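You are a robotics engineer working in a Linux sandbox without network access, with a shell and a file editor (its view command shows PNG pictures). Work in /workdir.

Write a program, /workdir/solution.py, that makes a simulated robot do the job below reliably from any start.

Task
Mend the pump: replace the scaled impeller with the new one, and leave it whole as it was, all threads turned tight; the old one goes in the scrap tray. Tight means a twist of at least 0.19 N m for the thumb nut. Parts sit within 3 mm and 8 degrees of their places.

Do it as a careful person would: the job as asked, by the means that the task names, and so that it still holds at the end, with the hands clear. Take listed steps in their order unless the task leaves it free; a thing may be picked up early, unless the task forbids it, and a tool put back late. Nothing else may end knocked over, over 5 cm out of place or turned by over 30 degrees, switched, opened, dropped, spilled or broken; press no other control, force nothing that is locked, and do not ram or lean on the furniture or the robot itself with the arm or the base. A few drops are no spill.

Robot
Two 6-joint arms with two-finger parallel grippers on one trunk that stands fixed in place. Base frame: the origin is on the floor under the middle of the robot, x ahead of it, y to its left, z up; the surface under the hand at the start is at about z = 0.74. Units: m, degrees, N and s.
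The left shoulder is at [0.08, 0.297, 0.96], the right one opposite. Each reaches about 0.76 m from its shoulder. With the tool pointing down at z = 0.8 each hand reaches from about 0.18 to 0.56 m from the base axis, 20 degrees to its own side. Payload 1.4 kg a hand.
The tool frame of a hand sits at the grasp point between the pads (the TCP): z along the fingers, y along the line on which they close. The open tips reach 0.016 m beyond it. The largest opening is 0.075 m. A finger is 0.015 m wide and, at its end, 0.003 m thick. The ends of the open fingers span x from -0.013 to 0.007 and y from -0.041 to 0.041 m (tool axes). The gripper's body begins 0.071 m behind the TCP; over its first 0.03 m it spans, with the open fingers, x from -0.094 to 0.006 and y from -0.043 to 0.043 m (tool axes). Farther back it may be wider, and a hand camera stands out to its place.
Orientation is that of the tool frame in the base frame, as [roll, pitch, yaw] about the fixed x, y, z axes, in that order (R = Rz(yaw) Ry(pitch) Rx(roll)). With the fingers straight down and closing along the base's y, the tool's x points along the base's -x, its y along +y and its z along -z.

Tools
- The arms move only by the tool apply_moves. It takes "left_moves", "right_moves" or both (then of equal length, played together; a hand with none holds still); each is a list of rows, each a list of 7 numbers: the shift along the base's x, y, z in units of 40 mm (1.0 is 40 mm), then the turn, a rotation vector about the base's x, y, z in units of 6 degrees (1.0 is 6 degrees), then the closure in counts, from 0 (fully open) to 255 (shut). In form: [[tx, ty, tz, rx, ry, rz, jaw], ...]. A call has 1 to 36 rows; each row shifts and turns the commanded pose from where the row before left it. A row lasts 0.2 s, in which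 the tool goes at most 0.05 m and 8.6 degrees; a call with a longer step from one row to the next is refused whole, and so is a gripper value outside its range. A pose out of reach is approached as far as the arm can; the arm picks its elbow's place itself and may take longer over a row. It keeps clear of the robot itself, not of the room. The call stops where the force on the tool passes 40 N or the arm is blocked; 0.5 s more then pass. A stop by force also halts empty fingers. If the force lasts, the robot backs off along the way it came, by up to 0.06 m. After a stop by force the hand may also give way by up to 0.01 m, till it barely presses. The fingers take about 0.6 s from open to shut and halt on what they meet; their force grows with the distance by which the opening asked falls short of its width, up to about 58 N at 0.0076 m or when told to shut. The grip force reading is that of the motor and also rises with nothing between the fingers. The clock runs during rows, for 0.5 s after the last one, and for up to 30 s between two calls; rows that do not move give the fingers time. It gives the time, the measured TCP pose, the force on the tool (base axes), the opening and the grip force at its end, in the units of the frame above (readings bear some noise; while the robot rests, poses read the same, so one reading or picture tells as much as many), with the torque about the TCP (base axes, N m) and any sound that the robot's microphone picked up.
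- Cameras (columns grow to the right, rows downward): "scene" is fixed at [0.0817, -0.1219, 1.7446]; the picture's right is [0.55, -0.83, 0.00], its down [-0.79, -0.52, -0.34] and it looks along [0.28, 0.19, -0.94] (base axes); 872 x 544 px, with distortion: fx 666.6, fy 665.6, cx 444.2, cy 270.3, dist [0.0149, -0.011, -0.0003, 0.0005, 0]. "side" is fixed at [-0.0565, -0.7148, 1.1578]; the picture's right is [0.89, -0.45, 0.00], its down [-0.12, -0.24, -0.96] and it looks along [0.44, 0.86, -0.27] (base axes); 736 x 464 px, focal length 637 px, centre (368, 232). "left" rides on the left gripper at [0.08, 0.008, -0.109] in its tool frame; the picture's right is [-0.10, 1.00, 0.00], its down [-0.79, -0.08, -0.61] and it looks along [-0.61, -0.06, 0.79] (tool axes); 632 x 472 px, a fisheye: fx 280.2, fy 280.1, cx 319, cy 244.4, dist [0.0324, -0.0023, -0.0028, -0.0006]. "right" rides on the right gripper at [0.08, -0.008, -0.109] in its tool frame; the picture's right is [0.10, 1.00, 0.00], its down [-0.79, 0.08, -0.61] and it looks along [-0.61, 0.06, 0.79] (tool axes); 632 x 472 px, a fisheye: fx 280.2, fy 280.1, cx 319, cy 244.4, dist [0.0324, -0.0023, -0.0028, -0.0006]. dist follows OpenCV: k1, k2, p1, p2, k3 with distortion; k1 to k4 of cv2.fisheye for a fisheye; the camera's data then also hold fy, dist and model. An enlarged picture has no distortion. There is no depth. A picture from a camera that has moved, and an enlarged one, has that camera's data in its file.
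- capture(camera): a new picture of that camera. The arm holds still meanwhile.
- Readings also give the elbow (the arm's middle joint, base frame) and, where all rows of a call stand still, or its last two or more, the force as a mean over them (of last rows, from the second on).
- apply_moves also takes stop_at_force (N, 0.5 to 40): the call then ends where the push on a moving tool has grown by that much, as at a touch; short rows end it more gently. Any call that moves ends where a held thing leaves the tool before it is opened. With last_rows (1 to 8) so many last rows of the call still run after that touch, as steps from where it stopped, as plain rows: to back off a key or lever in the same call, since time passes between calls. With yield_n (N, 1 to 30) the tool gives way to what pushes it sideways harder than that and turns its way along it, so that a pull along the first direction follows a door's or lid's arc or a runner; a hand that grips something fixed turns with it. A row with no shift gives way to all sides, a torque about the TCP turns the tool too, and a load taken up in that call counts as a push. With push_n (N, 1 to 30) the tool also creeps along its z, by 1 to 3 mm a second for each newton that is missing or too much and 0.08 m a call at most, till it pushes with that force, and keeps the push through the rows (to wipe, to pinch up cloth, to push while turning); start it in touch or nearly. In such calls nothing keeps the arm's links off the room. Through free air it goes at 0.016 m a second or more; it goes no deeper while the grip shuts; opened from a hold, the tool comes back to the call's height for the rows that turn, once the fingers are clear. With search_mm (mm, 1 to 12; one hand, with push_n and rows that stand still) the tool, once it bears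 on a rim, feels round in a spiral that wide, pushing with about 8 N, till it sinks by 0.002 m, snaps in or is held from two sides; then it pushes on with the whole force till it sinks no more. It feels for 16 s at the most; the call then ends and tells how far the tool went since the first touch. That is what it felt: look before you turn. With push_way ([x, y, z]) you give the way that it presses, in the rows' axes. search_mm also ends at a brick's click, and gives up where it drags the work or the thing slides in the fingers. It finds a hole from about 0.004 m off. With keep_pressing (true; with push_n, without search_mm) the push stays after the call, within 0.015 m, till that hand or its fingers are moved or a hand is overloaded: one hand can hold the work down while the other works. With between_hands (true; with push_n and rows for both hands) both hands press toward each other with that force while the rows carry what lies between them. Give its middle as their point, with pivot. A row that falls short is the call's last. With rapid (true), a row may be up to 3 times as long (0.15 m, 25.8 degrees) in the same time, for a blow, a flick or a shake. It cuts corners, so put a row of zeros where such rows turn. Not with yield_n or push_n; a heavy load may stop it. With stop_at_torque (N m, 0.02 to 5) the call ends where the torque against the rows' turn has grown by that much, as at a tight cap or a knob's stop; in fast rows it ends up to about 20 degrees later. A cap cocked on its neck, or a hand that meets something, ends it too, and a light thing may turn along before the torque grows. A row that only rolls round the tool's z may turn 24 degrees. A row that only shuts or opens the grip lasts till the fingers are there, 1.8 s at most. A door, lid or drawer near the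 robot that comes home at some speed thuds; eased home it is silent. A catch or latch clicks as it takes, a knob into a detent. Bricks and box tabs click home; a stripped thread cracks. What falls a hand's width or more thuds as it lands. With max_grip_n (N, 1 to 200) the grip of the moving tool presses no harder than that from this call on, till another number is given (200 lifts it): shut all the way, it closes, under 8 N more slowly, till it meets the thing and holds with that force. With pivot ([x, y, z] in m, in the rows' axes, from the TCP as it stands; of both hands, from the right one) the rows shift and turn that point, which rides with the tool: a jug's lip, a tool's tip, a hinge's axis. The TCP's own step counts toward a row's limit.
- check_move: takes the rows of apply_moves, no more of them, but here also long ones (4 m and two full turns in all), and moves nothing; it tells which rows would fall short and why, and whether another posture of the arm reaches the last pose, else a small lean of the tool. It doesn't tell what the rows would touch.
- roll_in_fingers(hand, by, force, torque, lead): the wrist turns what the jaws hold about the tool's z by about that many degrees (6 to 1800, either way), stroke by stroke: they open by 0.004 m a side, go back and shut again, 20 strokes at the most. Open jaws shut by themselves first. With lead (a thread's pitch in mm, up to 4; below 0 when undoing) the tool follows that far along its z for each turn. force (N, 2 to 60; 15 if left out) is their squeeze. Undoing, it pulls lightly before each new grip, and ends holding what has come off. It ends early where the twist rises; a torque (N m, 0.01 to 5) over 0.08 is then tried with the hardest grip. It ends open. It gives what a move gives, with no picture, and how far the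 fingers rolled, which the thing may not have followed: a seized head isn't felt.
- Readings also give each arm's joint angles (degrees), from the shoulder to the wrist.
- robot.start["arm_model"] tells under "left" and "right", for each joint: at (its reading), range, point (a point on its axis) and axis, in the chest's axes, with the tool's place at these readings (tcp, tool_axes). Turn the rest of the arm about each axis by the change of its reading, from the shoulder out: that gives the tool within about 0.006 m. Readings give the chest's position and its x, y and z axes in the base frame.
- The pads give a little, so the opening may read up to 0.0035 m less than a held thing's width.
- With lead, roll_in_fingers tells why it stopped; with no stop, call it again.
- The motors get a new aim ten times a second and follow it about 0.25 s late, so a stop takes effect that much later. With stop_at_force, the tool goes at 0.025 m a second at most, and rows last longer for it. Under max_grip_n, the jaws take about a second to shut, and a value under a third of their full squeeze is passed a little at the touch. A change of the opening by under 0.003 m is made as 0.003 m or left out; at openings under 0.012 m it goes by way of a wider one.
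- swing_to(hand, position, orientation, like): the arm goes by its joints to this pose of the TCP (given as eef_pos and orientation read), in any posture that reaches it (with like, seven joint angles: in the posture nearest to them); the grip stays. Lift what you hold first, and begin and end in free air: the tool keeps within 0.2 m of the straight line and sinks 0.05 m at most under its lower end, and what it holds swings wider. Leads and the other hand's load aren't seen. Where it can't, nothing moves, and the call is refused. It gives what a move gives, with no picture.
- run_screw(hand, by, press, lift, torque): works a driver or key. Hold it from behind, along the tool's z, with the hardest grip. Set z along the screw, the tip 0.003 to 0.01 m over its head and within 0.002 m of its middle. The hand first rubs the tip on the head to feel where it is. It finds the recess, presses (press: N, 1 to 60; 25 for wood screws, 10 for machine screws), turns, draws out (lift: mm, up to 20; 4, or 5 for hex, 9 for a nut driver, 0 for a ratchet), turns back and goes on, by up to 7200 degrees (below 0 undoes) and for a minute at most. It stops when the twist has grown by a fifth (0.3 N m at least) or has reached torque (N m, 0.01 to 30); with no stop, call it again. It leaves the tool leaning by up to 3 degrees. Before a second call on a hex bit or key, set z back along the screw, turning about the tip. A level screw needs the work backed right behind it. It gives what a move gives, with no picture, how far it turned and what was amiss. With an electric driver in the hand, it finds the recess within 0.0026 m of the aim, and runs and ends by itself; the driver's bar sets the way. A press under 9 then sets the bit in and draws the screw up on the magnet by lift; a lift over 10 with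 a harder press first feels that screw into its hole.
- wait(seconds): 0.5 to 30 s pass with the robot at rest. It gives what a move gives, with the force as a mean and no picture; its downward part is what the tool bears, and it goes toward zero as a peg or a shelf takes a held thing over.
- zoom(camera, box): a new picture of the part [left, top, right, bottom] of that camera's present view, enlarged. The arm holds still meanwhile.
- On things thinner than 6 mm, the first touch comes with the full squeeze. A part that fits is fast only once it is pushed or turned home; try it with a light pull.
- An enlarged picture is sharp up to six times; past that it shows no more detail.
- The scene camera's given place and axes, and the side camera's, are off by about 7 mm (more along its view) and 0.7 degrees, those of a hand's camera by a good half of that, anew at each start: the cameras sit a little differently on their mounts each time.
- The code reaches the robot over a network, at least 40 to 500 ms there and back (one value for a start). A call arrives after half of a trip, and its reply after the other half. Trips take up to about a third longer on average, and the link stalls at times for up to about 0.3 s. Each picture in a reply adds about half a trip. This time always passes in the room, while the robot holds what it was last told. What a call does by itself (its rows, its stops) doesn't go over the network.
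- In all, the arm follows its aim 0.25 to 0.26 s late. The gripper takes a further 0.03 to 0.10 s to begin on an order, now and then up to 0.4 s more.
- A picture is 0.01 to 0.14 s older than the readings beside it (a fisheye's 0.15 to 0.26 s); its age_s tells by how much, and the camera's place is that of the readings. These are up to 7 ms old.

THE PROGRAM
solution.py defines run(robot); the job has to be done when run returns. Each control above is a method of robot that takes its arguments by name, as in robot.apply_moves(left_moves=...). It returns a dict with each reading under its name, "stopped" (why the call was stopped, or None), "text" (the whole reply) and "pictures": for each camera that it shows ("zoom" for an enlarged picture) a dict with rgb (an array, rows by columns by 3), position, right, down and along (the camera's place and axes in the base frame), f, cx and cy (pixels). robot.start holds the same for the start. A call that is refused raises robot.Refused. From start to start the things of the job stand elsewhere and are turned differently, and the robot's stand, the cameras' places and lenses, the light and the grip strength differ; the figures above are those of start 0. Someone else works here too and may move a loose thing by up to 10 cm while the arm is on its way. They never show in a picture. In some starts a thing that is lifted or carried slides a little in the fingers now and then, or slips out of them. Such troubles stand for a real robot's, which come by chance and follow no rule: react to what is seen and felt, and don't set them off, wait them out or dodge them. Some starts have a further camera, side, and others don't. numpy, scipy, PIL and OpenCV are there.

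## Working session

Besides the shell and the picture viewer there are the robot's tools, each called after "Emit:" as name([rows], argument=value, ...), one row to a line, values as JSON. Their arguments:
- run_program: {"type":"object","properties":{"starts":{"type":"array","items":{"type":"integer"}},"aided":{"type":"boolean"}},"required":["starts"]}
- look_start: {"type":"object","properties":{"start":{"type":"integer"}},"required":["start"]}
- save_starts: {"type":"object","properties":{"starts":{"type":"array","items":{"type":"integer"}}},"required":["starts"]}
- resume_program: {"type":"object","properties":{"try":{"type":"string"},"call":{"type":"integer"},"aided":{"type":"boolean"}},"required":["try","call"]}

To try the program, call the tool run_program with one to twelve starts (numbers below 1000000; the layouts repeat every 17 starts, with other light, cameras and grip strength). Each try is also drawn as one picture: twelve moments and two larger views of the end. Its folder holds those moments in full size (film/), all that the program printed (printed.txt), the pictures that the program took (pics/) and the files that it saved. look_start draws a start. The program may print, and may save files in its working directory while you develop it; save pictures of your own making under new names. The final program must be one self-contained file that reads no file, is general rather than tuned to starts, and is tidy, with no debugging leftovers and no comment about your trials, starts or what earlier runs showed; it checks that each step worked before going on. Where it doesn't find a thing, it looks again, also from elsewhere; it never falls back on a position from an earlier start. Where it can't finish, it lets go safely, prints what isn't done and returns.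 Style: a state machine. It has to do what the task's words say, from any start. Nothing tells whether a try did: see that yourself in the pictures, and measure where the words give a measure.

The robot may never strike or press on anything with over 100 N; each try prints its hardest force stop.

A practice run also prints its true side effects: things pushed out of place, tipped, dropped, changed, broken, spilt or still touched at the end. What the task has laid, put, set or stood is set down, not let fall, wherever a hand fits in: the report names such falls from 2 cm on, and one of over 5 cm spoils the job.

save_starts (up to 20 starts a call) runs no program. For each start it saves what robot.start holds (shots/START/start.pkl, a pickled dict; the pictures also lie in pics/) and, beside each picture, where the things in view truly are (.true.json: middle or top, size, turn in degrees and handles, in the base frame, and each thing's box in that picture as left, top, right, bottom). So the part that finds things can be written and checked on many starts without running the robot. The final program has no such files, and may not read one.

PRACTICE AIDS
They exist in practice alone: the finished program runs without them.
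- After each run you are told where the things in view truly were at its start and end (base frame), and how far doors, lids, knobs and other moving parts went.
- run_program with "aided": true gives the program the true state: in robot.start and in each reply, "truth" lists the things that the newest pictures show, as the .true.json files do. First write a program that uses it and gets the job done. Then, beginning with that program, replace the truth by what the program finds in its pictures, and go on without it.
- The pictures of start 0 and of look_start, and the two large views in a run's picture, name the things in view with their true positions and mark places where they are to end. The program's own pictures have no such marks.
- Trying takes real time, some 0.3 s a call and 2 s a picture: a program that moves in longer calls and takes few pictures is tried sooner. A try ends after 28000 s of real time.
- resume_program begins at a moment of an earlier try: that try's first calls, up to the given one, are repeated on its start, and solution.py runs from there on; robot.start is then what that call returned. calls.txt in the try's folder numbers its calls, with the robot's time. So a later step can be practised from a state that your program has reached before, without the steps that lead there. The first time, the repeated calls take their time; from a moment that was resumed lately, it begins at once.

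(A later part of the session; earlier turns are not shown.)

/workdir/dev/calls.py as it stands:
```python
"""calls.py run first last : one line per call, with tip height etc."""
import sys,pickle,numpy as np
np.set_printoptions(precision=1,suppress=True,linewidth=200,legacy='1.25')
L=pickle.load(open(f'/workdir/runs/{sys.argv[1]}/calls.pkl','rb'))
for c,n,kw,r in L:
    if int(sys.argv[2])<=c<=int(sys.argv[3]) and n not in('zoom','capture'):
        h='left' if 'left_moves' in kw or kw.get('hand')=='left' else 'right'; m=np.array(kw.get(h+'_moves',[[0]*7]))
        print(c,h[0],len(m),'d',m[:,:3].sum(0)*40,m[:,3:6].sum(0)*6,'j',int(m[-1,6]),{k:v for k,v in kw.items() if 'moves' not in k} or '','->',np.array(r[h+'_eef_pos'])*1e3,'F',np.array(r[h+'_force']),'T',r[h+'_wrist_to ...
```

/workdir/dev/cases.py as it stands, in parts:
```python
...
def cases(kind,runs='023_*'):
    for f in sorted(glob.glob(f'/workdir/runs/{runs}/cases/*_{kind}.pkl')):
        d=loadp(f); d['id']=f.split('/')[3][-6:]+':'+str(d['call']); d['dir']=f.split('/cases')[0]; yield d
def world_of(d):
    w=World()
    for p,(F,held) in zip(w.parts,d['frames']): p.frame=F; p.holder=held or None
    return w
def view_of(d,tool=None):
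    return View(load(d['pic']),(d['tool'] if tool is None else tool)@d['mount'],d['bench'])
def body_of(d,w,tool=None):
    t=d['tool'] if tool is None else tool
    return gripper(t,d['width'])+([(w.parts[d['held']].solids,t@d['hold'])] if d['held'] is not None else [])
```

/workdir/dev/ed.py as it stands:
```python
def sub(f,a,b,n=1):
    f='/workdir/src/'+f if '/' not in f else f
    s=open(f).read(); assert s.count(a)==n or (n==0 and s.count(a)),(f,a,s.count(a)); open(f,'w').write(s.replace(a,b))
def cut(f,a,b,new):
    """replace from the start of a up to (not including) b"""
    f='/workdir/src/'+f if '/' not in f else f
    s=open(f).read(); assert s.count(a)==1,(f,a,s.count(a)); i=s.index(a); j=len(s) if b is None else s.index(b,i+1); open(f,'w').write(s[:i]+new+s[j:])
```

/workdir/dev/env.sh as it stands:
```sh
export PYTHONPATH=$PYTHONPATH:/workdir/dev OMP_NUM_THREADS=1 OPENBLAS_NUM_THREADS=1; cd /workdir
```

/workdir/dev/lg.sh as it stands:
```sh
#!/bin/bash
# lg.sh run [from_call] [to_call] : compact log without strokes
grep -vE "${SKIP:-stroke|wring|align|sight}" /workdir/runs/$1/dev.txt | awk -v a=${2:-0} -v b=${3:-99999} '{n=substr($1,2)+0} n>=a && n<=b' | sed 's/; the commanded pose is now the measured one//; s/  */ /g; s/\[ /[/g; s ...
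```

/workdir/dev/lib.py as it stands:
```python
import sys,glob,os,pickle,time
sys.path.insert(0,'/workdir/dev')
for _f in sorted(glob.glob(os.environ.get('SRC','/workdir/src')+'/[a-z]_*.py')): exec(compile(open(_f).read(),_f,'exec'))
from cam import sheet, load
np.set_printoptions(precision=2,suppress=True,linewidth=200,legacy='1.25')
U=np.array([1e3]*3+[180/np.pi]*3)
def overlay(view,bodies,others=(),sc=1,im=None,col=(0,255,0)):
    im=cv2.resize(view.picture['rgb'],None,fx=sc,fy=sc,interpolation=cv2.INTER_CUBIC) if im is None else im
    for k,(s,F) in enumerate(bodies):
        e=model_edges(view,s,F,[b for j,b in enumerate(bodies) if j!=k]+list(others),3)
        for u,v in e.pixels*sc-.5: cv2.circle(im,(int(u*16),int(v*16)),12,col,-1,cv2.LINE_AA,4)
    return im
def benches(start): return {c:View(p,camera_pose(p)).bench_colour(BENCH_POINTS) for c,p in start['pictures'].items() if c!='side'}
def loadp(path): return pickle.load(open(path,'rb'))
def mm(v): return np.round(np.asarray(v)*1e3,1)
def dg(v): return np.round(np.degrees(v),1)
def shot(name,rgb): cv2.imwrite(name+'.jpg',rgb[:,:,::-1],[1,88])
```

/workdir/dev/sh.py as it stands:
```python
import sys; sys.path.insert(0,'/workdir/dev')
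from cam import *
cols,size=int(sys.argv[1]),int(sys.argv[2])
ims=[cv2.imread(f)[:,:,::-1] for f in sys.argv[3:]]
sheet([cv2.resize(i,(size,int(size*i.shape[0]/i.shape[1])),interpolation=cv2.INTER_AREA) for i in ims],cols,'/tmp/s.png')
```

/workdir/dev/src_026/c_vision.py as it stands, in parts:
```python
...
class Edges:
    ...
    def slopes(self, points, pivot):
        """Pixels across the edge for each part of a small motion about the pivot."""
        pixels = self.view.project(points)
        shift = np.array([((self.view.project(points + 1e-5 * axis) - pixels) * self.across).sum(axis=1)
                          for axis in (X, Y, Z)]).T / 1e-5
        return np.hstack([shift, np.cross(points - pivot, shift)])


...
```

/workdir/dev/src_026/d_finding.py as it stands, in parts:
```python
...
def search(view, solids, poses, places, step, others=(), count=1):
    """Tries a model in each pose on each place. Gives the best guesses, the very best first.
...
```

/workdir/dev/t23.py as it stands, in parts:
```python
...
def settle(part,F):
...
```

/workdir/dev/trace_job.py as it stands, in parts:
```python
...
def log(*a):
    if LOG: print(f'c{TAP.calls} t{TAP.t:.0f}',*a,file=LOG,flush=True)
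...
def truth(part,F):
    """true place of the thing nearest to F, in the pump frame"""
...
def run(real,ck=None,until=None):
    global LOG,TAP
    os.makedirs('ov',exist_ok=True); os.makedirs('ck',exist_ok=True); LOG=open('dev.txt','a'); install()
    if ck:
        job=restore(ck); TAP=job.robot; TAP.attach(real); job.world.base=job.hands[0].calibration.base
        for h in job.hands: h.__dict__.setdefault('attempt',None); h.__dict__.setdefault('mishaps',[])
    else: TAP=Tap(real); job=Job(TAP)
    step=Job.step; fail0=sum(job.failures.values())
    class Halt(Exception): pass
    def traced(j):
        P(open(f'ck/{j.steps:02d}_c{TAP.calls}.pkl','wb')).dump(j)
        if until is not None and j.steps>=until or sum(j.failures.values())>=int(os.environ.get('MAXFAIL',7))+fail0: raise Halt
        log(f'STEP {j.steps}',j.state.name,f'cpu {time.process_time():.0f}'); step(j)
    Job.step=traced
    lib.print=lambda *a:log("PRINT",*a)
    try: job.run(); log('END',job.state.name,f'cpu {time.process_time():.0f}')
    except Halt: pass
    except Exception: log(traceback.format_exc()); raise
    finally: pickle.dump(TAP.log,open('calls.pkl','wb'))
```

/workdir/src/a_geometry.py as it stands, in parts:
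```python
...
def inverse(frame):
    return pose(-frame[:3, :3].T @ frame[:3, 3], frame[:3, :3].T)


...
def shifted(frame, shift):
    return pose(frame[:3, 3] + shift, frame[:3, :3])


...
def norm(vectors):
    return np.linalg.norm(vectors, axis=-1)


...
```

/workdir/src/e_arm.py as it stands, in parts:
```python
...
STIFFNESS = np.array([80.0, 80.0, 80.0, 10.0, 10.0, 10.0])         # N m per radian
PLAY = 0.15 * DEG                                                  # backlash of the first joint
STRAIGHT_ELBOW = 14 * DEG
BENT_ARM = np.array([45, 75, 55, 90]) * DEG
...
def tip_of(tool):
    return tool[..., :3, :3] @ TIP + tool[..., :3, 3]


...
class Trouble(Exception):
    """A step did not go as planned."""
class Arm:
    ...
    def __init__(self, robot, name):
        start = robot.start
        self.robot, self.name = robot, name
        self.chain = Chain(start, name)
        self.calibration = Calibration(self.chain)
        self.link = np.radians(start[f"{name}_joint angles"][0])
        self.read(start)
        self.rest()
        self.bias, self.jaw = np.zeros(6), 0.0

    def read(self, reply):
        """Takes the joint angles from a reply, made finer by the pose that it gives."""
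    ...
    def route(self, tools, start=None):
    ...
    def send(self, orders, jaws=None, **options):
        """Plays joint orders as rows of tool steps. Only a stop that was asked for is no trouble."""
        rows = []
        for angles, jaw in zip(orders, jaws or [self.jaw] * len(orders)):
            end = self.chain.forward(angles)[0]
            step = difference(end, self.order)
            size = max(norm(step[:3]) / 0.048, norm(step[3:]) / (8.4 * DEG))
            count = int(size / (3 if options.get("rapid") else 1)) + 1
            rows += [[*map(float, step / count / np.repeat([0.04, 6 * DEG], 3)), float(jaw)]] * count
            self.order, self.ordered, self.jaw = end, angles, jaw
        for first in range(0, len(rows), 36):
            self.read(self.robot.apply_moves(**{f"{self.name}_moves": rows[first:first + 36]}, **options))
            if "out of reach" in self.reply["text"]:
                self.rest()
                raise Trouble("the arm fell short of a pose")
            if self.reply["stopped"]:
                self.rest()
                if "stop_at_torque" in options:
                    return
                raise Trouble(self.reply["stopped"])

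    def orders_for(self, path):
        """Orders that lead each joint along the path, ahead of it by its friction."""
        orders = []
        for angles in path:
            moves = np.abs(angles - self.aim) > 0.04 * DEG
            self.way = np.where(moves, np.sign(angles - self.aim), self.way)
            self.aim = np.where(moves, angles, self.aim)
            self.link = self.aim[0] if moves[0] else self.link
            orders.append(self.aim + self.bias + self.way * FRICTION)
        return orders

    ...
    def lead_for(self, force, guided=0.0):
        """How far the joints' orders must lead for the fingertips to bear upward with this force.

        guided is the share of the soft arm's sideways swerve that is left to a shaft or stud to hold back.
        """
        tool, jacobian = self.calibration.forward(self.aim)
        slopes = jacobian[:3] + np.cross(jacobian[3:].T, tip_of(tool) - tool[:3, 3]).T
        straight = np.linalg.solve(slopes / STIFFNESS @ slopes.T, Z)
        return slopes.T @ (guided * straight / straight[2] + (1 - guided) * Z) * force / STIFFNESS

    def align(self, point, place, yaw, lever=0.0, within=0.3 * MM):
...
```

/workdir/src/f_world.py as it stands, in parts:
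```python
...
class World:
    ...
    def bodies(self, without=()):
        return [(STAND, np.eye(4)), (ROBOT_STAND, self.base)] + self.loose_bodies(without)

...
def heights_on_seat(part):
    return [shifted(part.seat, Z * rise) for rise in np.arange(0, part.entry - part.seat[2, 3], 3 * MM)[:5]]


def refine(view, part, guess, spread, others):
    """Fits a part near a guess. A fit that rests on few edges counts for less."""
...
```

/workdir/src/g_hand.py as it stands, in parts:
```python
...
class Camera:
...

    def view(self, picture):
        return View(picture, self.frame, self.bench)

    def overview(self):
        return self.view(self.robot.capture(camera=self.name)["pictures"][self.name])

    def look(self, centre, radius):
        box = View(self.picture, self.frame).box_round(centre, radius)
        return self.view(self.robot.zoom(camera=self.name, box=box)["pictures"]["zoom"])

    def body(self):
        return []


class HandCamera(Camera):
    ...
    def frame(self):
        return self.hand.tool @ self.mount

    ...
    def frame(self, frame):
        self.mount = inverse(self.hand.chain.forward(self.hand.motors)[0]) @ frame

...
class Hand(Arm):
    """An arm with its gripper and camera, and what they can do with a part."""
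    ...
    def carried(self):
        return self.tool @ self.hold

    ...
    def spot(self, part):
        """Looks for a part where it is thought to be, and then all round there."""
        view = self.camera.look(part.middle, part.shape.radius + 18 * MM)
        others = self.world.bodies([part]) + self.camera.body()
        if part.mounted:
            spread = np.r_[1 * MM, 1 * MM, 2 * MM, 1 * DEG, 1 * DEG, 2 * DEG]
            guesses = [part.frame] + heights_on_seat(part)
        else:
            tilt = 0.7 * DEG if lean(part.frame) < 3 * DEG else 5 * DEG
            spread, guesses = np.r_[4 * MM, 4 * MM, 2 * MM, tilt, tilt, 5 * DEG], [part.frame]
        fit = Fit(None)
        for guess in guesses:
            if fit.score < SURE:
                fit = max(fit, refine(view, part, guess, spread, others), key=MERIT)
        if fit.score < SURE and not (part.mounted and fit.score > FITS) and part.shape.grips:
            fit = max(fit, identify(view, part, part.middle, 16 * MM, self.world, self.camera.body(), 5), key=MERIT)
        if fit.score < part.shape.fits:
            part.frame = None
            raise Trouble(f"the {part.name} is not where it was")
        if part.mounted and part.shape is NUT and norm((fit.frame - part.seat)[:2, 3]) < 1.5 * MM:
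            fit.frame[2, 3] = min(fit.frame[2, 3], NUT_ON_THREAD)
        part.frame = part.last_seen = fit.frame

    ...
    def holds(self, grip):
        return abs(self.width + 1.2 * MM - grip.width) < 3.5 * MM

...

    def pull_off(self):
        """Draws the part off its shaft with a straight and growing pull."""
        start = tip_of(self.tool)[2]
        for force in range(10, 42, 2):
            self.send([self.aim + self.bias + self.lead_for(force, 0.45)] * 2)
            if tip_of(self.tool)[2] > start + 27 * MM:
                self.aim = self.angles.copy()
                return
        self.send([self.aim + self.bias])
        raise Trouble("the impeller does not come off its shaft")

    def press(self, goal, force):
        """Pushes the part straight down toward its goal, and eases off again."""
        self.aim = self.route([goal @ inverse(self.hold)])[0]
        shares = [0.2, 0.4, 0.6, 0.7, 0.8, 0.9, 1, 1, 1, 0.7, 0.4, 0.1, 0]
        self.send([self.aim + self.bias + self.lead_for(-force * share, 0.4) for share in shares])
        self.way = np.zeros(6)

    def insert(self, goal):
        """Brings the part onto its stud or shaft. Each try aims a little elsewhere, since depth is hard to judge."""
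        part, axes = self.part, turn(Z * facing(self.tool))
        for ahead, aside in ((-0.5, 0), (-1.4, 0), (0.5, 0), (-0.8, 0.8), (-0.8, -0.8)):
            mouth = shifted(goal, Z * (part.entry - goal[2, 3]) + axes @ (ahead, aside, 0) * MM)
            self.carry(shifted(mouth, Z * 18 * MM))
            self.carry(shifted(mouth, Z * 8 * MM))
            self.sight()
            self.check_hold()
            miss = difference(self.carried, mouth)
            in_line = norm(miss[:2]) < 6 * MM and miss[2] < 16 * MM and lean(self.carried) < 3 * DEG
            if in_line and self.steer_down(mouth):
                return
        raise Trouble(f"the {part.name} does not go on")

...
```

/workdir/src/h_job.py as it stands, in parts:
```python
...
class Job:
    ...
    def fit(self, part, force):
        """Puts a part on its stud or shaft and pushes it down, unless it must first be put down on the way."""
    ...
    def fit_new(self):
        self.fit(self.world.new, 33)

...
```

Emit:
resume_program(try="030_start12", call=144, aided=true)

```text
start 12: the program ran to its end; ended at 327 s after 13 calls; force stops 0; side effects: pump impeller worn is still touched; picture: runs/032_start12/film.png
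truly, at the start (base frame, m): new impeller middle [0.316, -0.183, 0.752], turned -125.0 degrees; pump housing middle [0.446, -0.055, 0.851], turned -90.0 degrees; thumb nut middle [0.46, -0.001, 0.864], turned -90.0 degrees; thumb nut middle [0.46, -0.109, 0.864], turned -90.0 degrees; scaled impeller middle [0.46, -0.055, 0.839], turned -90.0 degrees; pump scrap top [0.484, 0.091, 0.744], turned 101.0 degrees; red plug middle [0.239, -0.374, 0.748], turned 0.0 degrees; blue plug middle [0.327, -0.384, 0.748], turned 0.0 degrees; scrap tray middle [0.484, 0.091, 0.752], turned 101.0 degrees; yellow plug middle [0.195, -0.404, 0.748], turned 0.0 degrees; white plug middle [0.283, -0.419, 0.748], turned 0.0 degrees; green plug middle [0.371, -0.399, 0.748], turned 0.0 degrees; bearing ring middle [0.495, 0.25, 0.746], turned 90.0 degrees; strainer basket middle [0.575, 0.242, 0.767], turned -65.0 degrees
truly, at the end (base frame, m): new impeller middle [0.316, -0.183, 0.752], turned -125.0 degrees; pump housing middle [0.271, -0.043, 0.771], turned -75.0 degrees; thumb nut middle [0.339, 0.057, 0.748], turned -64.0 degrees; thumb nut middle [0.4, -0.216, 0.748], turned -138.0 degrees; scaled impeller middle [0.46, -0.055, 0.842], turned -90.0 degrees; pump scrap top [0.484, 0.091, 0.744], turned 101.0 degrees; scrap tray middle [0.484, 0.091, 0.752], turned 101.0 degrees; leaflet middle [0.698, -0.02, 0.873], turned -89.0 degrees; white plug middle [0.283, -0.419, 0.748], turned 0.0 degrees; yellow plug middle [0.195, -0.404, 0.748], turned 0.0 degrees; red plug middle [0.239, -0.374, 0.748], turned 0.0 degrees; blue plug middle [0.327, -0.384, 0.748], turned 0.0 degrees; green plug middle [0.371, -0.399, 0.748], turned 0.0 degrees; bearing ring middle [0.495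, 0.25, 0.746], turned 90.0 degrees; strainer basket middle [0.575, 0.242, 0.767], turned -65.0 degrees; filter cylinder middle [0.665, 0.245, 0.774], turned -90.0 degrees
```

```bash
cd /workdir; . dev/env.sh; dev/lg.sh 032_start12 150 225 | cut -c1-170; python dev/calls.py 032_start12 151 160 | cut -c1-200
```

```text
c153 pick l scaled impeller True tip [2.3 -1.5 101.7] yaw -45.1 p 24.8 w 15.8 F [-2. 2. 0.] plan [1. -1. 103.8]
c154 tug 28 [-0.2 -9.6 -4.7 0.5 -0.2 0.1] 3.2 TRUE [0. 0. 88.] tilt 0 yaw 0.0
c155 tug 31 [-0.2 -10.6 -5.2 0.6 -0.2 0.1] 3.8 TRUE [0. 0. 88.] tilt 0 yaw 0.0
c156 tug 34 [-0.2 -11.7 -5.7 0.6 -0.2 0.1] 5.7 TRUE [0. 0. 89.] tilt 0 yaw 0.0
c157 !! stopped in row 5 (left hand): the arm was blocked None
c157 T stopped in row 5 (left hand): the arm was blocked
151 l 1 d [-0.1  0.1 -0.3] [ 0.  0. -0.] j 153  -> [453.2 -61.2 860.8] F [ 0.2 -0.1  0.1] T 0.05 w 0.0304  
152 l 1 d [0. 0. 0.] [ 0. -0.  0.] j 153  -> [453.2 -61.2 860.7] F [ 1.  -0.2  1. ] T 0.01 w 0.0304  
153 l 1 d [0. 0. 0.] [ 0. -0.  0.] j 255 {'max_grip_n': 200} -> [453.7 -63.1 861.4] F [-2.2  1.9  0.4] T 0.05 w 0.0158  
154 l 7 d [10.3 -6.4 42.1] [-3.9 -3.2  0.6] j 255 {'rapid': True} -> [455.4 -61.1 864.6] F [ -5.2   4.8 -10.8] T 0.02 w 0.0158  
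155 l 7 d [ 0.7 -0.6  3.7] [-0.3 -0.3  0. ] j 255 {'rapid': True} -> [454.8 -62.  865.2] F [  2.1  -2.  -10.1] T -0.04 w 0.0158  
156 l 7 d [ 0.7 -0.6  3.7] [-0.3 -0.3  0. ] j 255 {'rapid': True} -> [455.6 -61.7 867.1] F [ 9.8 -8.6 -7.2] T -0.04 w 0.0158  
157 l 7 d [ 0.7 -0.6  3.7] [-0.3 -0.3  0. ] j 255 {'rapid': True} -> [454.6 -61.6 864.8] F [-4.1  3.9 -3.7] T 0.01 w 0.0158 stopped in row 5 (left hand): the arm was blocked; the comma 
```

```bash
cd /workdir; . dev/env.sh; cat > dev/x1.py <<'E'
import trace_job; from trace_job import *
def tug(self):
    start=tip_of(self.tool)[2]; base=self.aim+self.bias
    for force in (14,18,20,22,24,26,28,30,32,34):
        lead=self.lead_for(force,0.0)
        try: self.send([base+lead*s for s in (0.8,1,1,0.8,0.7)],rapid=True)
        except Trouble as e: log('   T',e); raise
        log('  tug',force,dg(lead),mm(tip_of(self.tool)[2]-start),self.reply[self.name+'_force'],truth(self.part,self.carried))
        if tip_of(self.tool)[2]>start+27*MM: self.aim=self.angles.copy(); return
    raise Trouble('no')
def run(robot,ck,until):
    Hand.pull_off=tug
    trace_job.run(robot,ck,until)
E

```

```text
(no output)
```

Emit:
resume_program(try="030_start12", call=144, aided=true)

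```text
start 12: the program ran to its end; ended at 333 s after 18 calls; force stops 0; side effects: pump impeller worn is still touched; picture: runs/033_start12/film.png
truly, at the start (base frame, m): new impeller middle [0.316, -0.183, 0.752], turned -125.0 degrees; pump housing middle [0.446, -0.055, 0.851], turned -90.0 degrees; thumb nut middle [0.46, -0.001, 0.864], turned -90.0 degrees; thumb nut middle [0.46, -0.109, 0.864], turned -90.0 degrees; scaled impeller middle [0.46, -0.055, 0.839], turned -90.0 degrees; pump scrap top [0.484, 0.091, 0.744], turned 101.0 degrees; red plug middle [0.239, -0.374, 0.748], turned 0.0 degrees; blue plug middle [0.327, -0.384, 0.748], turned 0.0 degrees; scrap tray middle [0.484, 0.091, 0.752], turned 101.0 degrees; yellow plug middle [0.195, -0.404, 0.748], turned 0.0 degrees; white plug middle [0.283, -0.419, 0.748], turned 0.0 degrees; green plug middle [0.371, -0.399, 0.748], turned 0.0 degrees; bearing ring middle [0.495, 0.25, 0.746], turned 90.0 degrees; strainer basket middle [0.575, 0.242, 0.767], turned -65.0 degrees
truly, at the end (base frame, m): new impeller middle [0.316, -0.183, 0.752], turned -125.0 degrees; pump housing middle [0.271, -0.043, 0.771], turned -75.0 degrees; thumb nut middle [0.339, 0.057, 0.748], turned -64.0 degrees; thumb nut middle [0.4, -0.216, 0.748], turned -138.0 degrees; scaled impeller middle [0.46, -0.055, 0.844], turned -90.0 degrees; pump scrap top [0.484, 0.091, 0.744], turned 101.0 degrees; scrap tray middle [0.484, 0.091, 0.752], turned 101.0 degrees; leaflet middle [0.698, -0.02, 0.873], turned -89.0 degrees; white plug middle [0.283, -0.419, 0.748], turned 0.0 degrees; yellow plug middle [0.195, -0.404, 0.748], turned 0.0 degrees; red plug middle [0.239, -0.374,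 0.748], turned 0.0 degrees; blue plug middle [0.327, -0.384, 0.748], turned 0.0 degrees; green plug middle [0.371, -0.399, 0.748], turned 0.0 degrees; bearing ring middle [0.495, 0.25, 0.746], turned 90.0 degrees; strainer basket middle [0.575, 0.242, 0.767], turned -65.0 degrees; filter cylinder middle [0.665, 0.245, 0.774], turned -90.0 degrees
```

```bash
cd /workdir; . dev/env.sh; dev/lg.sh 033_start12 150 225 | cut -c1-170
```

```text
c153 pick l scaled impeller True tip [0.4 -0.6 100.] yaw -45.5 p 24.7 w 15.8 F [0. 0. 2.] plan [1. -1. 103.8]
c154 tug 14 [-0.1 -5.1 -3.2 -5.5 -0.1 0.] 3.5 [3.8, -2.2, -7.4] TRUE [0. 0. 87.] tilt 0 yaw 0.0
c155 tug 18 [-0.1 -6.6 -4.1 -7. -0.2 0.] 4.5 [8.2, -7.3, -9.4] TRUE [0. 0. 87.] tilt 0 yaw 0.0
c156 tug 20 [-0.1 -7.3 -4.5 -7.8 -0.2 0.] 4.2 [-6.4, 5.5, -13.9] TRUE [0. 0. 87.] tilt 0 yaw 0.0
c157 tug 22 [-0.1 -8. -5. -8.6 -0.2 0.] 4.6 [-1.3, 1.6, -13.6] TRUE [0. 0. 87.] tilt 0 yaw 0.0
c158 tug 24 [-0.1 -8.8 -5.4 -9.4 -0.2 0.] 5.2 [-6.1, 5.4, -15.6] TRUE [0. 0. 87.] tilt 0 yaw 0.0
c159 tug 26 [-0.2 -9.5 -5.9 -10.1 -0.2 0.] 6.5 [10.8, -10.4, -12.7] TRUE [0. 0. 87.] tilt 0 yaw 0.0
c160 tug 28 [-0.2 -10.2 -6.4 -10.9 -0.2 0.] 7.2 [3.5, -2.2, -19.5] TRUE [0. 0. 88.] tilt 0 yaw 0.0
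c161 tug 30 [-0.2 -10.9 -6.8 -11.7 -0.3 0.] 11.1 [12.6, -10.8, -13.3] TRUE [0. 0. 91.] tilt 0 yaw 0.0
c162 !! stopped in row 4 (left hand): the arm was blocked None
c162 T stopped in row 4 (left hand): the arm was blocked
```

```bash
cd /workdir; . dev/env.sh; for f in runs/030_*/dev.txt; do echo -n "${f:9:7} "; awk '/STEP/{p=($0~/FIT_NEW/)} p&&/ press |blocked|passed|spot new impeller.*TRUE \[ *-?[01]\. /' $f | sed 's/ \+/ /g; s/lean.*tip/tip/; s/score.*n [0-9]*//; s/yaw.*TRUE/TRUE/; s/ yaw.*//; s/spot new impeller//; s/^c[0-9]* t[0-9]*//' | cut -c1-70 | tr '\n' '|'; echo; done
```

```text
start12  press [ 0.1 0.2 87.6] tip [ 1. 1. 101.3]|  .2 TRUE [ 0. 0. 87.] tilt 0|
start24  press [-0.5 -0.3 86.9] tip [ 0.9 1.2 102.2]|  .2 TRUE [ 0. 0. 87.] tilt 0|
start26  !! stopped in row 10 (right hand): the arm was blocked; the commanded| PRINT FIT_NEW: stopped in row 10 (right hand): the arm was blocked; t|
start27  press [-0.1 0.3 87.7] tip [-0.1 0.4 99.7]|  .2 TRUE [ 0. 0. 87.] tilt 0|
start28  press [ 0. 0.2 87.6] tip [ 1.1 1.4 102. ]|  .1 TRUE [ 0. 0. 87.] tilt 0|
start29  press [ 0.1 0.8 88.5] tip [ 0.4 0.6 102.5]|  .2 TRUE [ 0. 0. 87.] tilt 0|
start30  press [ 0.3 -0.3 87.3] tip [ -0.1 -0.6 102.9]|  .0 TRUE [ 0. 0. 87.] tilt 0|
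start31  !! stopped in row 9 (right hand): the arm was blocked; the commanded | PRINT FIT_NEW: stopped in row 9 (right hand): the arm was blocked; th|
start32  press [-0.1 1.4 87.3] tip [ 1.8 3.3 102.9]|  .2 TRUE [ 0. 0. 87.] tilt 0|
start33  press [ 0.4 0.5 88.1] tip [ 0.9 1. 103.8]|  .1 TRUE [ 0. 0. 87.] tilt 0|
start34  press [ 0.3 0.5 87.7] tip [ 0.6 0.3 102.8]|  .1 TRUE [ 0. 0. 87.] tilt 0|
start35  press [ 1.3 0.4 87.3] tip [ 1.3 0.5 98.5]|  .4 TRUE [ 0. 0. 87.] tilt 0|  .2 TRUE [ 0. 0. 87.] tilt 0| press [ 1.2 1. 87.5] tip [ 1.8 1.5 101.6]|  .2 TRUE [ 0. 0. 87.] tilt 0|
```

```bash
cd /workdir; . dev/env.sh; cat > /tmp/e.py <<'E'
from ed import *
cut('src/g_hand.py','    def pull_off(self):','    def insert(self, goal):','''    def pull_off(self):
        """Draws the part off its shaft with short tugs of growing strength, and a light pull between them."""
        start = tip_of(self.tool)[2]
        for force in range(14, 62, 3):
            light, strong = self.lead_for(10, 0.15), self.lead_for(force, 0.15)
            self.send([self.aim + self.bias + light + share * (strong - light) for share in (0.5, 1, 1, 0.4, 0)],
                      rapid=True)
            self.aim = self.angles.copy()
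            if tip_of(self.tool)[2] > start + 27 * MM:
                return
        self.send([self.aim + self.bias])
        raise Trouble("the impeller does not come off its shaft")

    def press(self, goal, force):
        """Pushes the part straight down toward its goal and eases off, until that takes it no farther."""
        self.aim = self.route([goal @ inverse(self.hold)])[0]
        lead = self.lead_for(-force, 0.4)
        for _ in range(5):
            height = self.carried[2, 3]
            self.send([self.aim + self.bias + share * lead for share in (0.2, 0.4, 0.6, 0.8, 1, 1, 0.7, 0.4, 0.1, 0)])
            if self.carried[2, 3] > height - MM:
                break
        self.way = np.zeros(6)

''')
sub('src/e_arm.py','''        return slopes.T @ (guided * straight / straight[2] + (1 - guided) * Z) * force / STIFFNESS
''','''        lead = slopes.T @ (guided * straight / straight[2] + (1 - guided) * Z) * force / STIFFNESS
        return lead * MOST_LEAD / max(MOST_LEAD, abs(lead[1]))
''')
sub('src/e_arm.py','''STRAIGHT_ELBOW = 14''','''MOST_LEAD = 10.6 * DEG                                             # with more, the shoulder counts as blocked
STRAIGHT_ELBOW = 14''')
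E
python /tmp/e.py; python dev/build.py dev /workdir/runs/030_start12/ck/06_c144.pkl 8
```

```text
(no output)
```

Emit:
resume_program(try="030_start12", call=144, aided=true)

```text
start 12: the program ran to its end; ended at 337 s after 22 calls; force stops 0; side effects: none; picture: runs/034_start12/film.png
truly, at the start (base frame, m): new impeller middle [0.316, -0.183, 0.752], turned -125.0 degrees; pump housing middle [0.446, -0.055, 0.851], turned -90.0 degrees; thumb nut middle [0.46, -0.001, 0.864], turned -90.0 degrees; thumb nut middle [0.46, -0.109, 0.864], turned -90.0 degrees; scaled impeller middle [0.46, -0.055, 0.839], turned -90.0 degrees; pump scrap top [0.484, 0.091, 0.744], turned 101.0 degrees; red plug middle [0.239, -0.374, 0.748], turned 0.0 degrees; blue plug middle [0.327, -0.384, 0.748], turned 0.0 degrees; scrap tray middle [0.484, 0.091, 0.752], turned 101.0 degrees; yellow plug middle [0.195, -0.404, 0.748], turned 0.0 degrees; white plug middle [0.283, -0.419, 0.748], turned 0.0 degrees; green plug middle [0.371, -0.399, 0.748], turned 0.0 degrees; bearing ring middle [0.495, 0.25, 0.746], turned 90.0 degrees; strainer basket middle [0.575, 0.242, 0.767], turned -65.0 degrees
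truly, at the end (base frame, m): new impeller middle [0.316, -0.183, 0.752], turned -125.0 degrees; pump housing middle [0.271, -0.043, 0.771], turned -75.0 degrees; thumb nut middle [0.339, 0.057, 0.748], turned -64.0 degrees; thumb nut middle [0.4, -0.216, 0.748], turned -138.0 degrees; scaled impeller middle [0.46, -0.055, 0.846], turned -91.0 degrees; pump scrap top [0.484, 0.091, 0.744], turned 101.0 degrees; scrap tray middle [0.484, 0.091, 0.752], turned 101.0 degrees; leaflet middle [0.698, -0.02, 0.873], turned -89.0 degrees; white plug middle [0.283, -0.419, 0.748], turned 0.0 degrees; yellow plug middle [0.195, -0.404, 0.748], turned 0.0 degrees; red plug middle [0.239, -0.374, 0.748], turned 0.0 degrees; blue plug middle [0.327, -0.384, 0.748], turned 0.0 degrees; green plug middle [0.371, -0.399, 0.748], turned 0.0 degrees; bearing ring middle [0.495, 0.25, 0.746], turned 90.0 degrees; strainer basket middle [0.575, 0.242, 0.767], turned -65.0 degrees; filter cylinder middle [0.665, 0.245, 0.774], turned -90.0 degrees
```

```bash
cd /workdir; . dev/env.sh; dev/lg.sh 034_start12 150 225 | cut -c1-170; python dev/calls.py 034_start12 151 172 | cut -c1-170
```

```text
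c151 pick l scaled impeller True tip [2.8 -2.9 107.] yaw -45.4 p 24.9 w 15.6 F [1. -1. 2.] plan [1. -1. 103.8]
c162 !! stopped in row 5 (left hand): the arm was blocked None
c162 STEP 7 RECOVER cpu 3
c163 let_go [2. -0.9 97.2] lean 1.8 yaw -0.7 tip [4.8 -3.7 119.9] yaw -46.1 p 26.8 w 29.7 F [-3. 2. -2.]
c166 spot scaled impeller 0.88 n 201 [1.5 -1.5 94.3] lean 1.2 yaw -0.7 TRUE [0. 0. 93.] tilt 1 yaw -1.0
151 l 1 d [0. 0. 0.] [ 0. -0. -0.] j 255 {'max_grip_n': 200} -> [454.8 -63.9 866.8] F [ 1.1 -1.3  2.5] T 0.06 w 0.0156  
152 l 5 d [ 23.7 -14.6  56.7] [-6.3 -7.   1.1] j 255 {'rapid': True} -> [457.3 -62.3 869.7] F [-4.9  3.8 -9.2] T 0.02 w 0.0156  
153 l 5 d [ 1.2 -0.7  4.1] [ 0.1 -0.5 -0.4] j 255 {'rapid': True} -> [457.2 -62.8 870.6] F [ 4.9 -4.3 -6.5] T 0.06 w 0.0156  
154 l 5 d [ 0.2 -0.2  1. ] [-0.1 -0.1 -0. ] j 255 {'rapid': True} -> [456.9 -63.  871.2] F [ 13.4 -10.7  -5.9] T -0.02 w 0.0156  
155 l 5 d [0.2 0.3 0.7] [ 0.  -0.1  0.1] j 255 {'rapid': True} -> [457.2 -62.6 870.3] F [ 6.  -6.3 -4.9] T -0.01 w 0.0156  
156 l 5 d [-0. -0. -1.] [ 0.1  0.  -0.1] j 255 {'rapid': True} -> [457.6 -62.1 870.4] F [ -3.5   2.4 -10.2] T 0.04 w 0.0156  
157 l 5 d [-0.1  0.   0.1] [-0.  -0.  -0.1] j 255 {'rapid': True} -> [456.3 -63.9 871.6] F [ 5.6 -4.6 -9.3] T -0.03 w 0.0156  
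158 l 5 d [0.4 0.1 1.3] [-0.  -0.1  0.1] j 255 {'rapid': True} -> [457.6 -62.2 872.6] F [-0.3  0.6 -6.6] T -0.04 w 0.0156  
159 l 5 d [0.1 0.1 1.3] [-0.2 -0.3 -0. ] j 255 {'rapid': True} -> [458.1 -61.8 872.9] F [ 7.2 -9.3 -1.1] T 0.09 w 0.0156  
160 l 5 d [ 0.3 -0.1  0.5] [-0.3 -0.2 -0.3] j 255 {'rapid': True} -> [458.  -61.3 872.3] F [-13.9  11.9 -11.7] T 0.03 w 0.0156  
161 l 5 d [-0.1  0.5 -0.7] [ 0.   0.  -0.3] j 255 {'rapid': True} -> [457.8 -62.  877.7] F [ 12.  -10.4  -3.9] T 0.01 w 0.0156  
162 l 5 d [ 0.1 -0.3  5.9] [-0.4 -0.4 -0. ] j 255 {'rapid': True} -> [455.9 -61.5 874.9] F [-8.1  6.9 -5.6] T -0.01 w 0.0156 stopped in row 5 (left hand): the arm was blo
163 l 1 d [ 0. -0. -0.] [-0.  0. -0.] j 153  -> [457.4 -63.4 880. ] F [-3.3  2.4 -2.3] T 0.0 w 0.0297  
164 l 2 d [ 6.9  1.5 53.3] [-0.5 -1.  -0.3] j 153  -> [463.3 -63.7 928.3] F [-7.7  6.5 -3.6] T 0.02 w 0.0297  
```

```bash
cd /workdir; . dev/env.sh; cat > /tmp/e.py <<'E'
from ed import *
cut('src/g_hand.py','    def pull_off(self):','    def insert(self, goal):','''    def heave(self, forces, guided):
        """Bears on the part with one force after another. That the arm may count as blocked does no harm."""
        with suppress(Trouble):
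            self.send([self.aim + self.bias + self.lead_for(force, guided) for force in forces], rapid=True)
        if not self.holds(self.grip):
            raise Trouble(f"the {self.part.name} has left the fingers")

    def pull_off(self):
        """Draws the part off its shaft with short tugs of growing strength, and a light pull between them."""
        start = tip_of(self.tool)[2]
        for force in (14, 17, 20, 23, 26, 29, 31, 33, 35, 35, 35, 35):
            self.heave(10 + (force - 10) * np.array([0.5, 1, 1, 0.4, 0]), 0.15)
            self.aim = self.angles.copy()
            if tip_of(self.tool)[2] > start + 27 * MM:
                return
        self.send([self.aim + self.bias])
        raise Trouble("the impeller does not come off its shaft")

    def press(self, goal, force):
        """Pushes the part straight down toward its goal and eases off, until that takes it no farther."""
        for _ in range(5):
            height, self.aim = self.carried[2, 3], self.route([goal @ inverse(self.hold)])[0]
            self.heave(-force * np.array([0.1, 0.25, 0.4, 0.6, 0.8, 1, 1, 0.7, 0.4, 0.1, 0]), 0.4)
            if self.carried[2, 3] > height - MM:
                break
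        self.way = np.zeros(6)

''')
sub('src/e_arm.py','''        lead = slopes.T @ (guided * straight / straight[2] + (1 - guided) * Z) * force / STIFFNESS
        return lead * MOST_LEAD / max(MOST_LEAD, abs(lead[1]))
''','''        return slopes.T @ (guided * straight / straight[2] + (1 - guided) * Z) * force / STIFFNESS
''')
sub('src/e_arm.py','''MOST_LEAD = 10.6 * DEG                                             # with more, the shoulder counts as blocked
''','')
sub('src/h_job.py','self.fit(self.world.new, 33)','self.fit(self.world.new, 30)')
E
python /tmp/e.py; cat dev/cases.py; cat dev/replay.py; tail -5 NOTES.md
```

```text
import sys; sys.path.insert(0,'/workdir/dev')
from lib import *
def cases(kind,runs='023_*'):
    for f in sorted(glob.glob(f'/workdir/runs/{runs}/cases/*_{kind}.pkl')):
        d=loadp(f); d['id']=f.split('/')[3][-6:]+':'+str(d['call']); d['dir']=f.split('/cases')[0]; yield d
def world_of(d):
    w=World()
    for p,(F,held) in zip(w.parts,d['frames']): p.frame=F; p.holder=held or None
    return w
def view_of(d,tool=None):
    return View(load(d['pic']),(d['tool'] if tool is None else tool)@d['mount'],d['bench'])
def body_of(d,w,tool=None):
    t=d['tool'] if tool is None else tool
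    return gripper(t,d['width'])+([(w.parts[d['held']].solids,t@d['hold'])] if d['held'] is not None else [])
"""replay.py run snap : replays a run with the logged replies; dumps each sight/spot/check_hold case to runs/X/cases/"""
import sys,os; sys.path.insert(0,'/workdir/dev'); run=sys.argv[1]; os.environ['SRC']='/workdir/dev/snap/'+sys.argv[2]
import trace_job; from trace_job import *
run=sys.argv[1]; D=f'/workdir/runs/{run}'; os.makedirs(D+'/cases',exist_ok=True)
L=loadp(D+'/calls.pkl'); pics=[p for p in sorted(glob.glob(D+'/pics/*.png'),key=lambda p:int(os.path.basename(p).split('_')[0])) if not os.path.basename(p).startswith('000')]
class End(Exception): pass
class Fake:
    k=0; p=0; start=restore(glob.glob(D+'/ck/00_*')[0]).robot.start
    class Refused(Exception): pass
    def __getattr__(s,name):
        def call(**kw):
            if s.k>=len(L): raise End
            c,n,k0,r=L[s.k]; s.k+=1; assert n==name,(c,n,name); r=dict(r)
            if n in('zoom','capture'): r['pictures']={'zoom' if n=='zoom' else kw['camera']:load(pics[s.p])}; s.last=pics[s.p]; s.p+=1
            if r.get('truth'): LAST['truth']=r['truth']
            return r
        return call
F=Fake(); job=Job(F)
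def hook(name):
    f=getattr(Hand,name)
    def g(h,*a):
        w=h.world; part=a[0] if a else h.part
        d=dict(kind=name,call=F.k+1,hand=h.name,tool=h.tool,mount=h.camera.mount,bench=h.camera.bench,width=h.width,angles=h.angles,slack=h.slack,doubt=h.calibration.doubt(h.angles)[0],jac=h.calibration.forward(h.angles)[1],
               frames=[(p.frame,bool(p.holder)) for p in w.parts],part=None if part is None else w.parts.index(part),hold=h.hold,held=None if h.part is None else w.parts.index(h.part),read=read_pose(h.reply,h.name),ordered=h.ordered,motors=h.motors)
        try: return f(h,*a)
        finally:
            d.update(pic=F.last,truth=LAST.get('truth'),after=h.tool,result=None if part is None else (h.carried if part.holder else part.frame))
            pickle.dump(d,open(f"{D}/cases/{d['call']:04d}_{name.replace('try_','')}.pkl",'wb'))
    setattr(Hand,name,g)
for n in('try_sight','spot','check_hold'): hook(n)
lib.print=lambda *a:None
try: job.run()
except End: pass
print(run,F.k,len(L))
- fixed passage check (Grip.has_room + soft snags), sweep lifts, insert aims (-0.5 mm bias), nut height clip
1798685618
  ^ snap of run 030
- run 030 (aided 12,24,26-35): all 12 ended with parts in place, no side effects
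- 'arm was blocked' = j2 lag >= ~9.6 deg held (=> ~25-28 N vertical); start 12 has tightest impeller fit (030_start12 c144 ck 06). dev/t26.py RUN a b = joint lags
```

```bash
cd /workdir; . dev/env.sh; (for s in 12 33 29; do python dev/replay.py 030_start$s 1798685618 2>&1 | tail -1; done) & (for s in 28 35; do python dev/replay.py 030_start$s 1798685618 2>&1 | tail -1; done); wait
sed -i 's/    w=World()$/    w=World(); w.base=pose((-0.46,0,-0.74))/' dev/cases.py
cat > dev/t27.py <<'E'
from cases import *
R={}
for d in cases('spot','030_*'):
    w=world_of(d); part=w.parts[d['part']]
    if not part.mounted or d['result'] is None: continue
    L=[x for x in d['truth'] if 'centre' in x and x['name'].split()[-1]==part.name.split()[-1] and (part.name==x['name'] or 'impeller' not in part.name)]
    o=[x for x in loadp(d['dir']+'/calls.pkl')[0][3]['truth'] if x['name']=='scaled impeller'][0]['centre']
    if not L: continue
    x=min(L,key=lambda x:norm((np.array(x['centre'])-o)[:2]-part.seat[:2,3])); z=(x['foot_top_z'][0]-.74)*1000
    v=view_of(d); others=w.bodies([part])+body_of(d,w); row=[]
    for s in (1,0.3):
        g=part.frame.copy()
        if s<1: g[:2,3]=part.seat[:2,3]
        f=refine(v,part,g,np.r_[s*MM,s*MM,2*MM,DEG,DEG,2*DEG],others); row+=[f.frame[2,3]*1000-z,f.score]
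    R.setdefault(part.name,[]).append(row)
for k,v in R.items():
    v=np.array(v); print(k,len(v),'mean',v.mean(0).round(2),'sd',v.std(0).round(2),'max',np.abs(v[:,[0,2]]).max(0).round(1),'minscore',v[:,[1,3]].min(0).round(2))
E
python dev/t27.py; grep -n "def locate" -A48 src/c_vision.py | head -90
```

```text
030_start28 405 405
030_start12 461 461
030_start33 397 397
030_start35 444 444
030_start29 438 438
thumb nut 90 mean [0.42 0.98 0.41 0.88] sd [1.6  0.02 1.82 0.21] max [5.2 5.1] minscore [0.86 0.22]
housing 10 mean [-0.61  0.95 -0.61  0.95] sd [0.77 0.02 0.76 0.02] max [2. 2.] minscore [0.9 0.9]
scaled impeller 11 mean [0.91 0.87 0.8  0.85] sd [1.44 0.03 1.65 0.08] max [3.2 3.4] minscore [0.81 0.66]
new impeller 6 mean [-3.18  0.88 -3.31  0.87] sd [1.54 0.04 1.63 0.04] max [5.5 6.1] minscore [0.82 0.82]
294:def locate(view, solids, guess, spread, others=(), pivot=None, riders=(), close=False):
295-    """The pose of a model near a guess. others may hide it, and so may riders, which move with it.
296-
297-    Unless the guess is known to be close, a rough search gives a second start for the fit.
298-    """
299-    def hiding(frame):
300-        return [*others, *((body, frame @ inverse(guess) @ place) for body, place in riders)]
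301-
302-    def fit_from(start, *ranges):
303-        return fit_edges([view], lambda _, frame, reach: model_edges(view, solids, frame, hiding(frame), reach),
304-                         guess, spread, pivot, start, ranges)
305-
306-    pivot = guess[:3, 3] if pivot is None else pivot
307-    if close:
308-        return fit_from(guess, 1.2, 0.7)
309-    fit = fit_from(guess, 3.0, 2.0, 1.2, 0.7)
310-    if fit.score < 0.88:
311-        rough = fit_roughly(view, solids, guess, spread, pivot, hiding(guess))
312-        fit = max(fit, fit_from(rough, 2.0, 1.2, 0.7, 0.7), key=MERIT)
313-    return fit
314-
315-
316:def locate_fingers(views, widths):
317-    """The pose of the tool in views that are given in its own supposed frame."""
318-    def edges_at(view, frame, reach):
319-        points, directions = finger_outline(widths[views.index(view)], view.eye)
320-        points = apply(frame, points)
321-        seen = view.contains(view.project(points))
322-        return Edges(view, points[seen], directions[seen] @ frame[:3, :3].T, np.ones(seen.sum()), reach)
323-
324-    random = np.random.default_rng(0)
325-    mean, covariance = np.zeros(3), np.eye(3) * (5 * MM) ** 2
326-    for count in [600] + [150] * 5:
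327-        shifts, contrast = random.multivariate_normal(mean, covariance, count), 0
328-        for view in views:
329-            edges = edges_at(view, np.eye(4), 1)
330-            pixels = view.project(edges.points + shifts[:, None])
331-            contrast += np.abs(sample(view.share("black"), pixels + 4 * edges.across)
332-                               - sample(view.share("black"), pixels - 4 * edges.across)).sum(axis=1)
333-        best = shifts[np.argsort(contrast)[-12:]]
334-        covariance = 0.2 * covariance + 0.8 * (best - mean).T @ (best - mean) / len(best)
335-        mean = best.mean(axis=0)
336-    return fit_edges(views, edges_at, np.eye(4), [5 * MM] * 3 + [0.3 * DEG] * 3, views[0].eye,
337-                     pose(mean), (2.0, 1.0, 0.5))
338-
```

```bash
cd /workdir; . dev/env.sh; grep -hE "sight|spot" runs/030_start28/dev.txt | grep -E "^c19[34] " | cut -c1-150;  grep -hE "sight|spot" runs/030_start33/dev.txt | grep -E "^c(379|380) " | cut -c1-150; python dev/sh.py 3 520 runs/030_start28/ov/0193_sight.jpg runs/030_start28/ov/0194_spot.jpg runs/030_start33/ov/0380_spot.jpg
```

```text
c193 t359   sight r True score 0.84 n 397 [-0.6 -0.4 -3.6 -0.1  0.2  0.1]
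c194 t359   spot new impeller  score 0.86 n 121 [-0.   0.1 84.4] lean 0.1 yaw -0.4  TRUE [ 0.  0. 87.] tilt 0 yaw 90.0
c379 t778   sight l True score 0.90 n 381 [-0.3 -1.1  1.7  0.1 -0.1 -0.1]
c380 t778   spot thumb nut  score 0.99 n 92 [  1.9  54.  119.1] lean 0.7 yaw -75.0  TRUE [  0.  54. 116.] tilt 0 yaw 146.0
```

View /tmp/s.png

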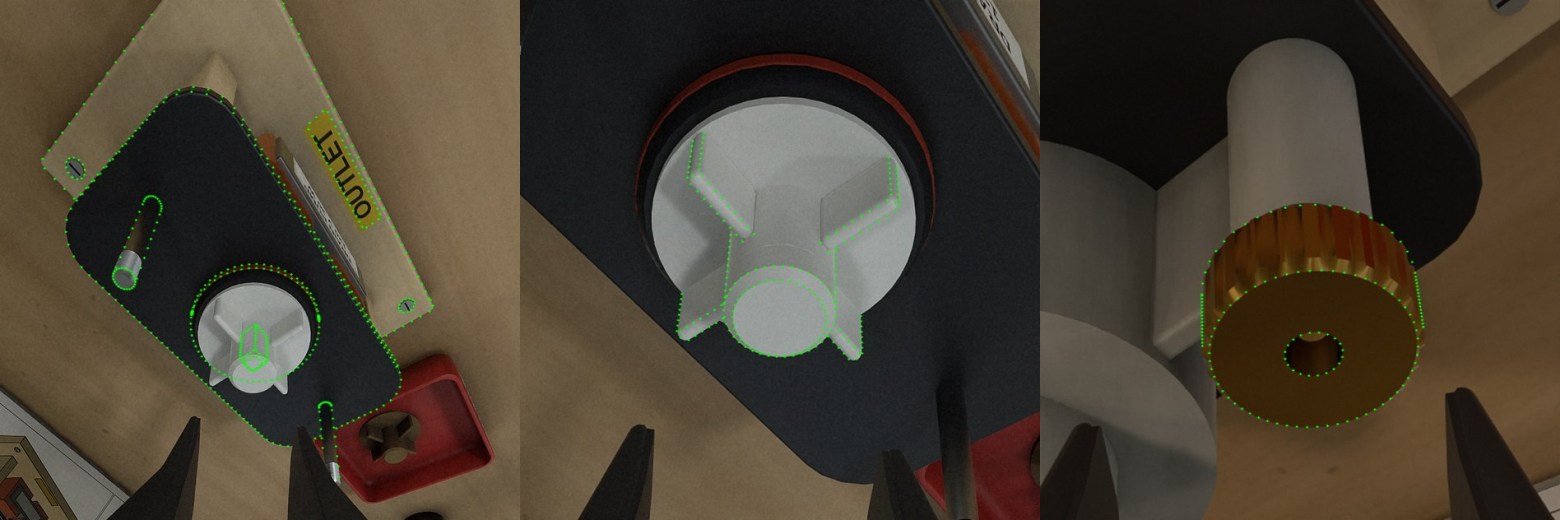

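```bash
cd /workdir; . dev/env.sh; cat > dev/t28.py <<'E'
import re,glob,sys,numpy as np
for f in sorted(sum((glob.glob(f'/workdir/runs/{r}_*/dev.txt') for r in sys.argv[1:]),[])):
    prev=''; up=[]; dn=[]
    for l in open(f):
        m=re.search(r'sight . True.*\[(.*)\]',l)
        if m:
            v=np.array(m.group(1).split(),float)
            if 'let_go' in prev or 'wring' in prev: up.append(v[2])
            elif 'strokes' in prev or 'plan' in prev: dn.append(v[2])
        prev=l
    print(f.split('/')[3],'after rising',np.round(np.mean(up),1),np.round(np.std(up),1),' after sinking',np.round(np.mean(dn),1),np.round(np.std(dn),1))
E
python dev/t28.py 030; grep -h age_s runs/030_start28/pics/05*json | head -3 | grep -o '"age_s": [0-9.]*'; grep -o '"age_s": [0-9.]*' runs/030_start3[13]/pics/05[01]*json
```

```text
030_start12 after rising -2.0 1.8  after sinking 0.5 1.4
030_start24 after rising -0.7 0.9  after sinking 0.3 0.6
030_start26 after rising -0.0 1.2  after sinking 0.2 1.4
030_start27 after rising -1.0 0.8  after sinking -0.1 1.1
030_start28 after rising -2.5 1.5  after sinking 2.1 2.5
030_start29 after rising -2.6 1.3  after sinking 0.2 1.2
030_start30 after rising -0.5 0.4  after sinking -0.1 0.5
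030_start31 after rising -0.5 0.6  after sinking 0.0 0.4
030_start32 after rising -1.2 1.0  after sinking 0.7 0.6
030_start33 after rising -0.9 0.9  after sinking 0.3 0.9
030_start34 after rising -1.1 0.6  after sinking 0.4 1.0
030_start35 after rising -4.0 1.4  after sinking 1.8 2.3
"age_s": 0.232grep: runs/030_start3[13]/pics/05[01]*json: No such file or directory
```

```bash
cd /workdir; . dev/env.sh; cat > /tmp/e.py <<'E'
from ed import *
sub('src/e_arm.py','''        self.bias, self.jaw = np.zeros(6), 0.0
''','''        self.bias, self.jaw, self.moving = np.zeros(6), 0.0, False
''')
sub('src/e_arm.py','''            self.order, self.ordered, self.jaw = end, angles, jaw
''','''            self.order, self.ordered, self.jaw, self.moving = end, angles, jaw, True
''')
sub('src/e_arm.py','''    def orders_for(self, path):''','''    def settle(self):
        """Lets the arm come to rest, since a picture is a little older than the readings beside it."""
        if self.moving:
            self.read(self.robot.wait(seconds=0.5))
            self.moving = False

    def orders_for(self, path):''')
sub('src/g_hand.py','''    def view(self, picture):
        """The arm may''','''    def overview(self):
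        self.hand.settle()
        return super().overview()

    def look(self, centre, radius):
        self.hand.settle()
        return super().look(centre, radius)

    def view(self, picture):
        """The arm may''')
sub('src/g_hand.py','''            guesses = [part.frame] + heights_on_seat(part)
''','''            guesses = [shifted(part.frame, Z * max(0, part.seat[2, 3] - part.frame[2, 3]))] + heights_on_seat(part)
''')
sub('dev/trace_job.py',"h.__dict__.setdefault('mishaps',[])","h.__dict__.setdefault('mishaps',[]); h.__dict__.setdefault('moving',True)")
E
python /tmp/e.py; python dev/build.py dev /workdir/runs/030_start12/ck/06_c144.pkl 9
```

```text
(no output)
```

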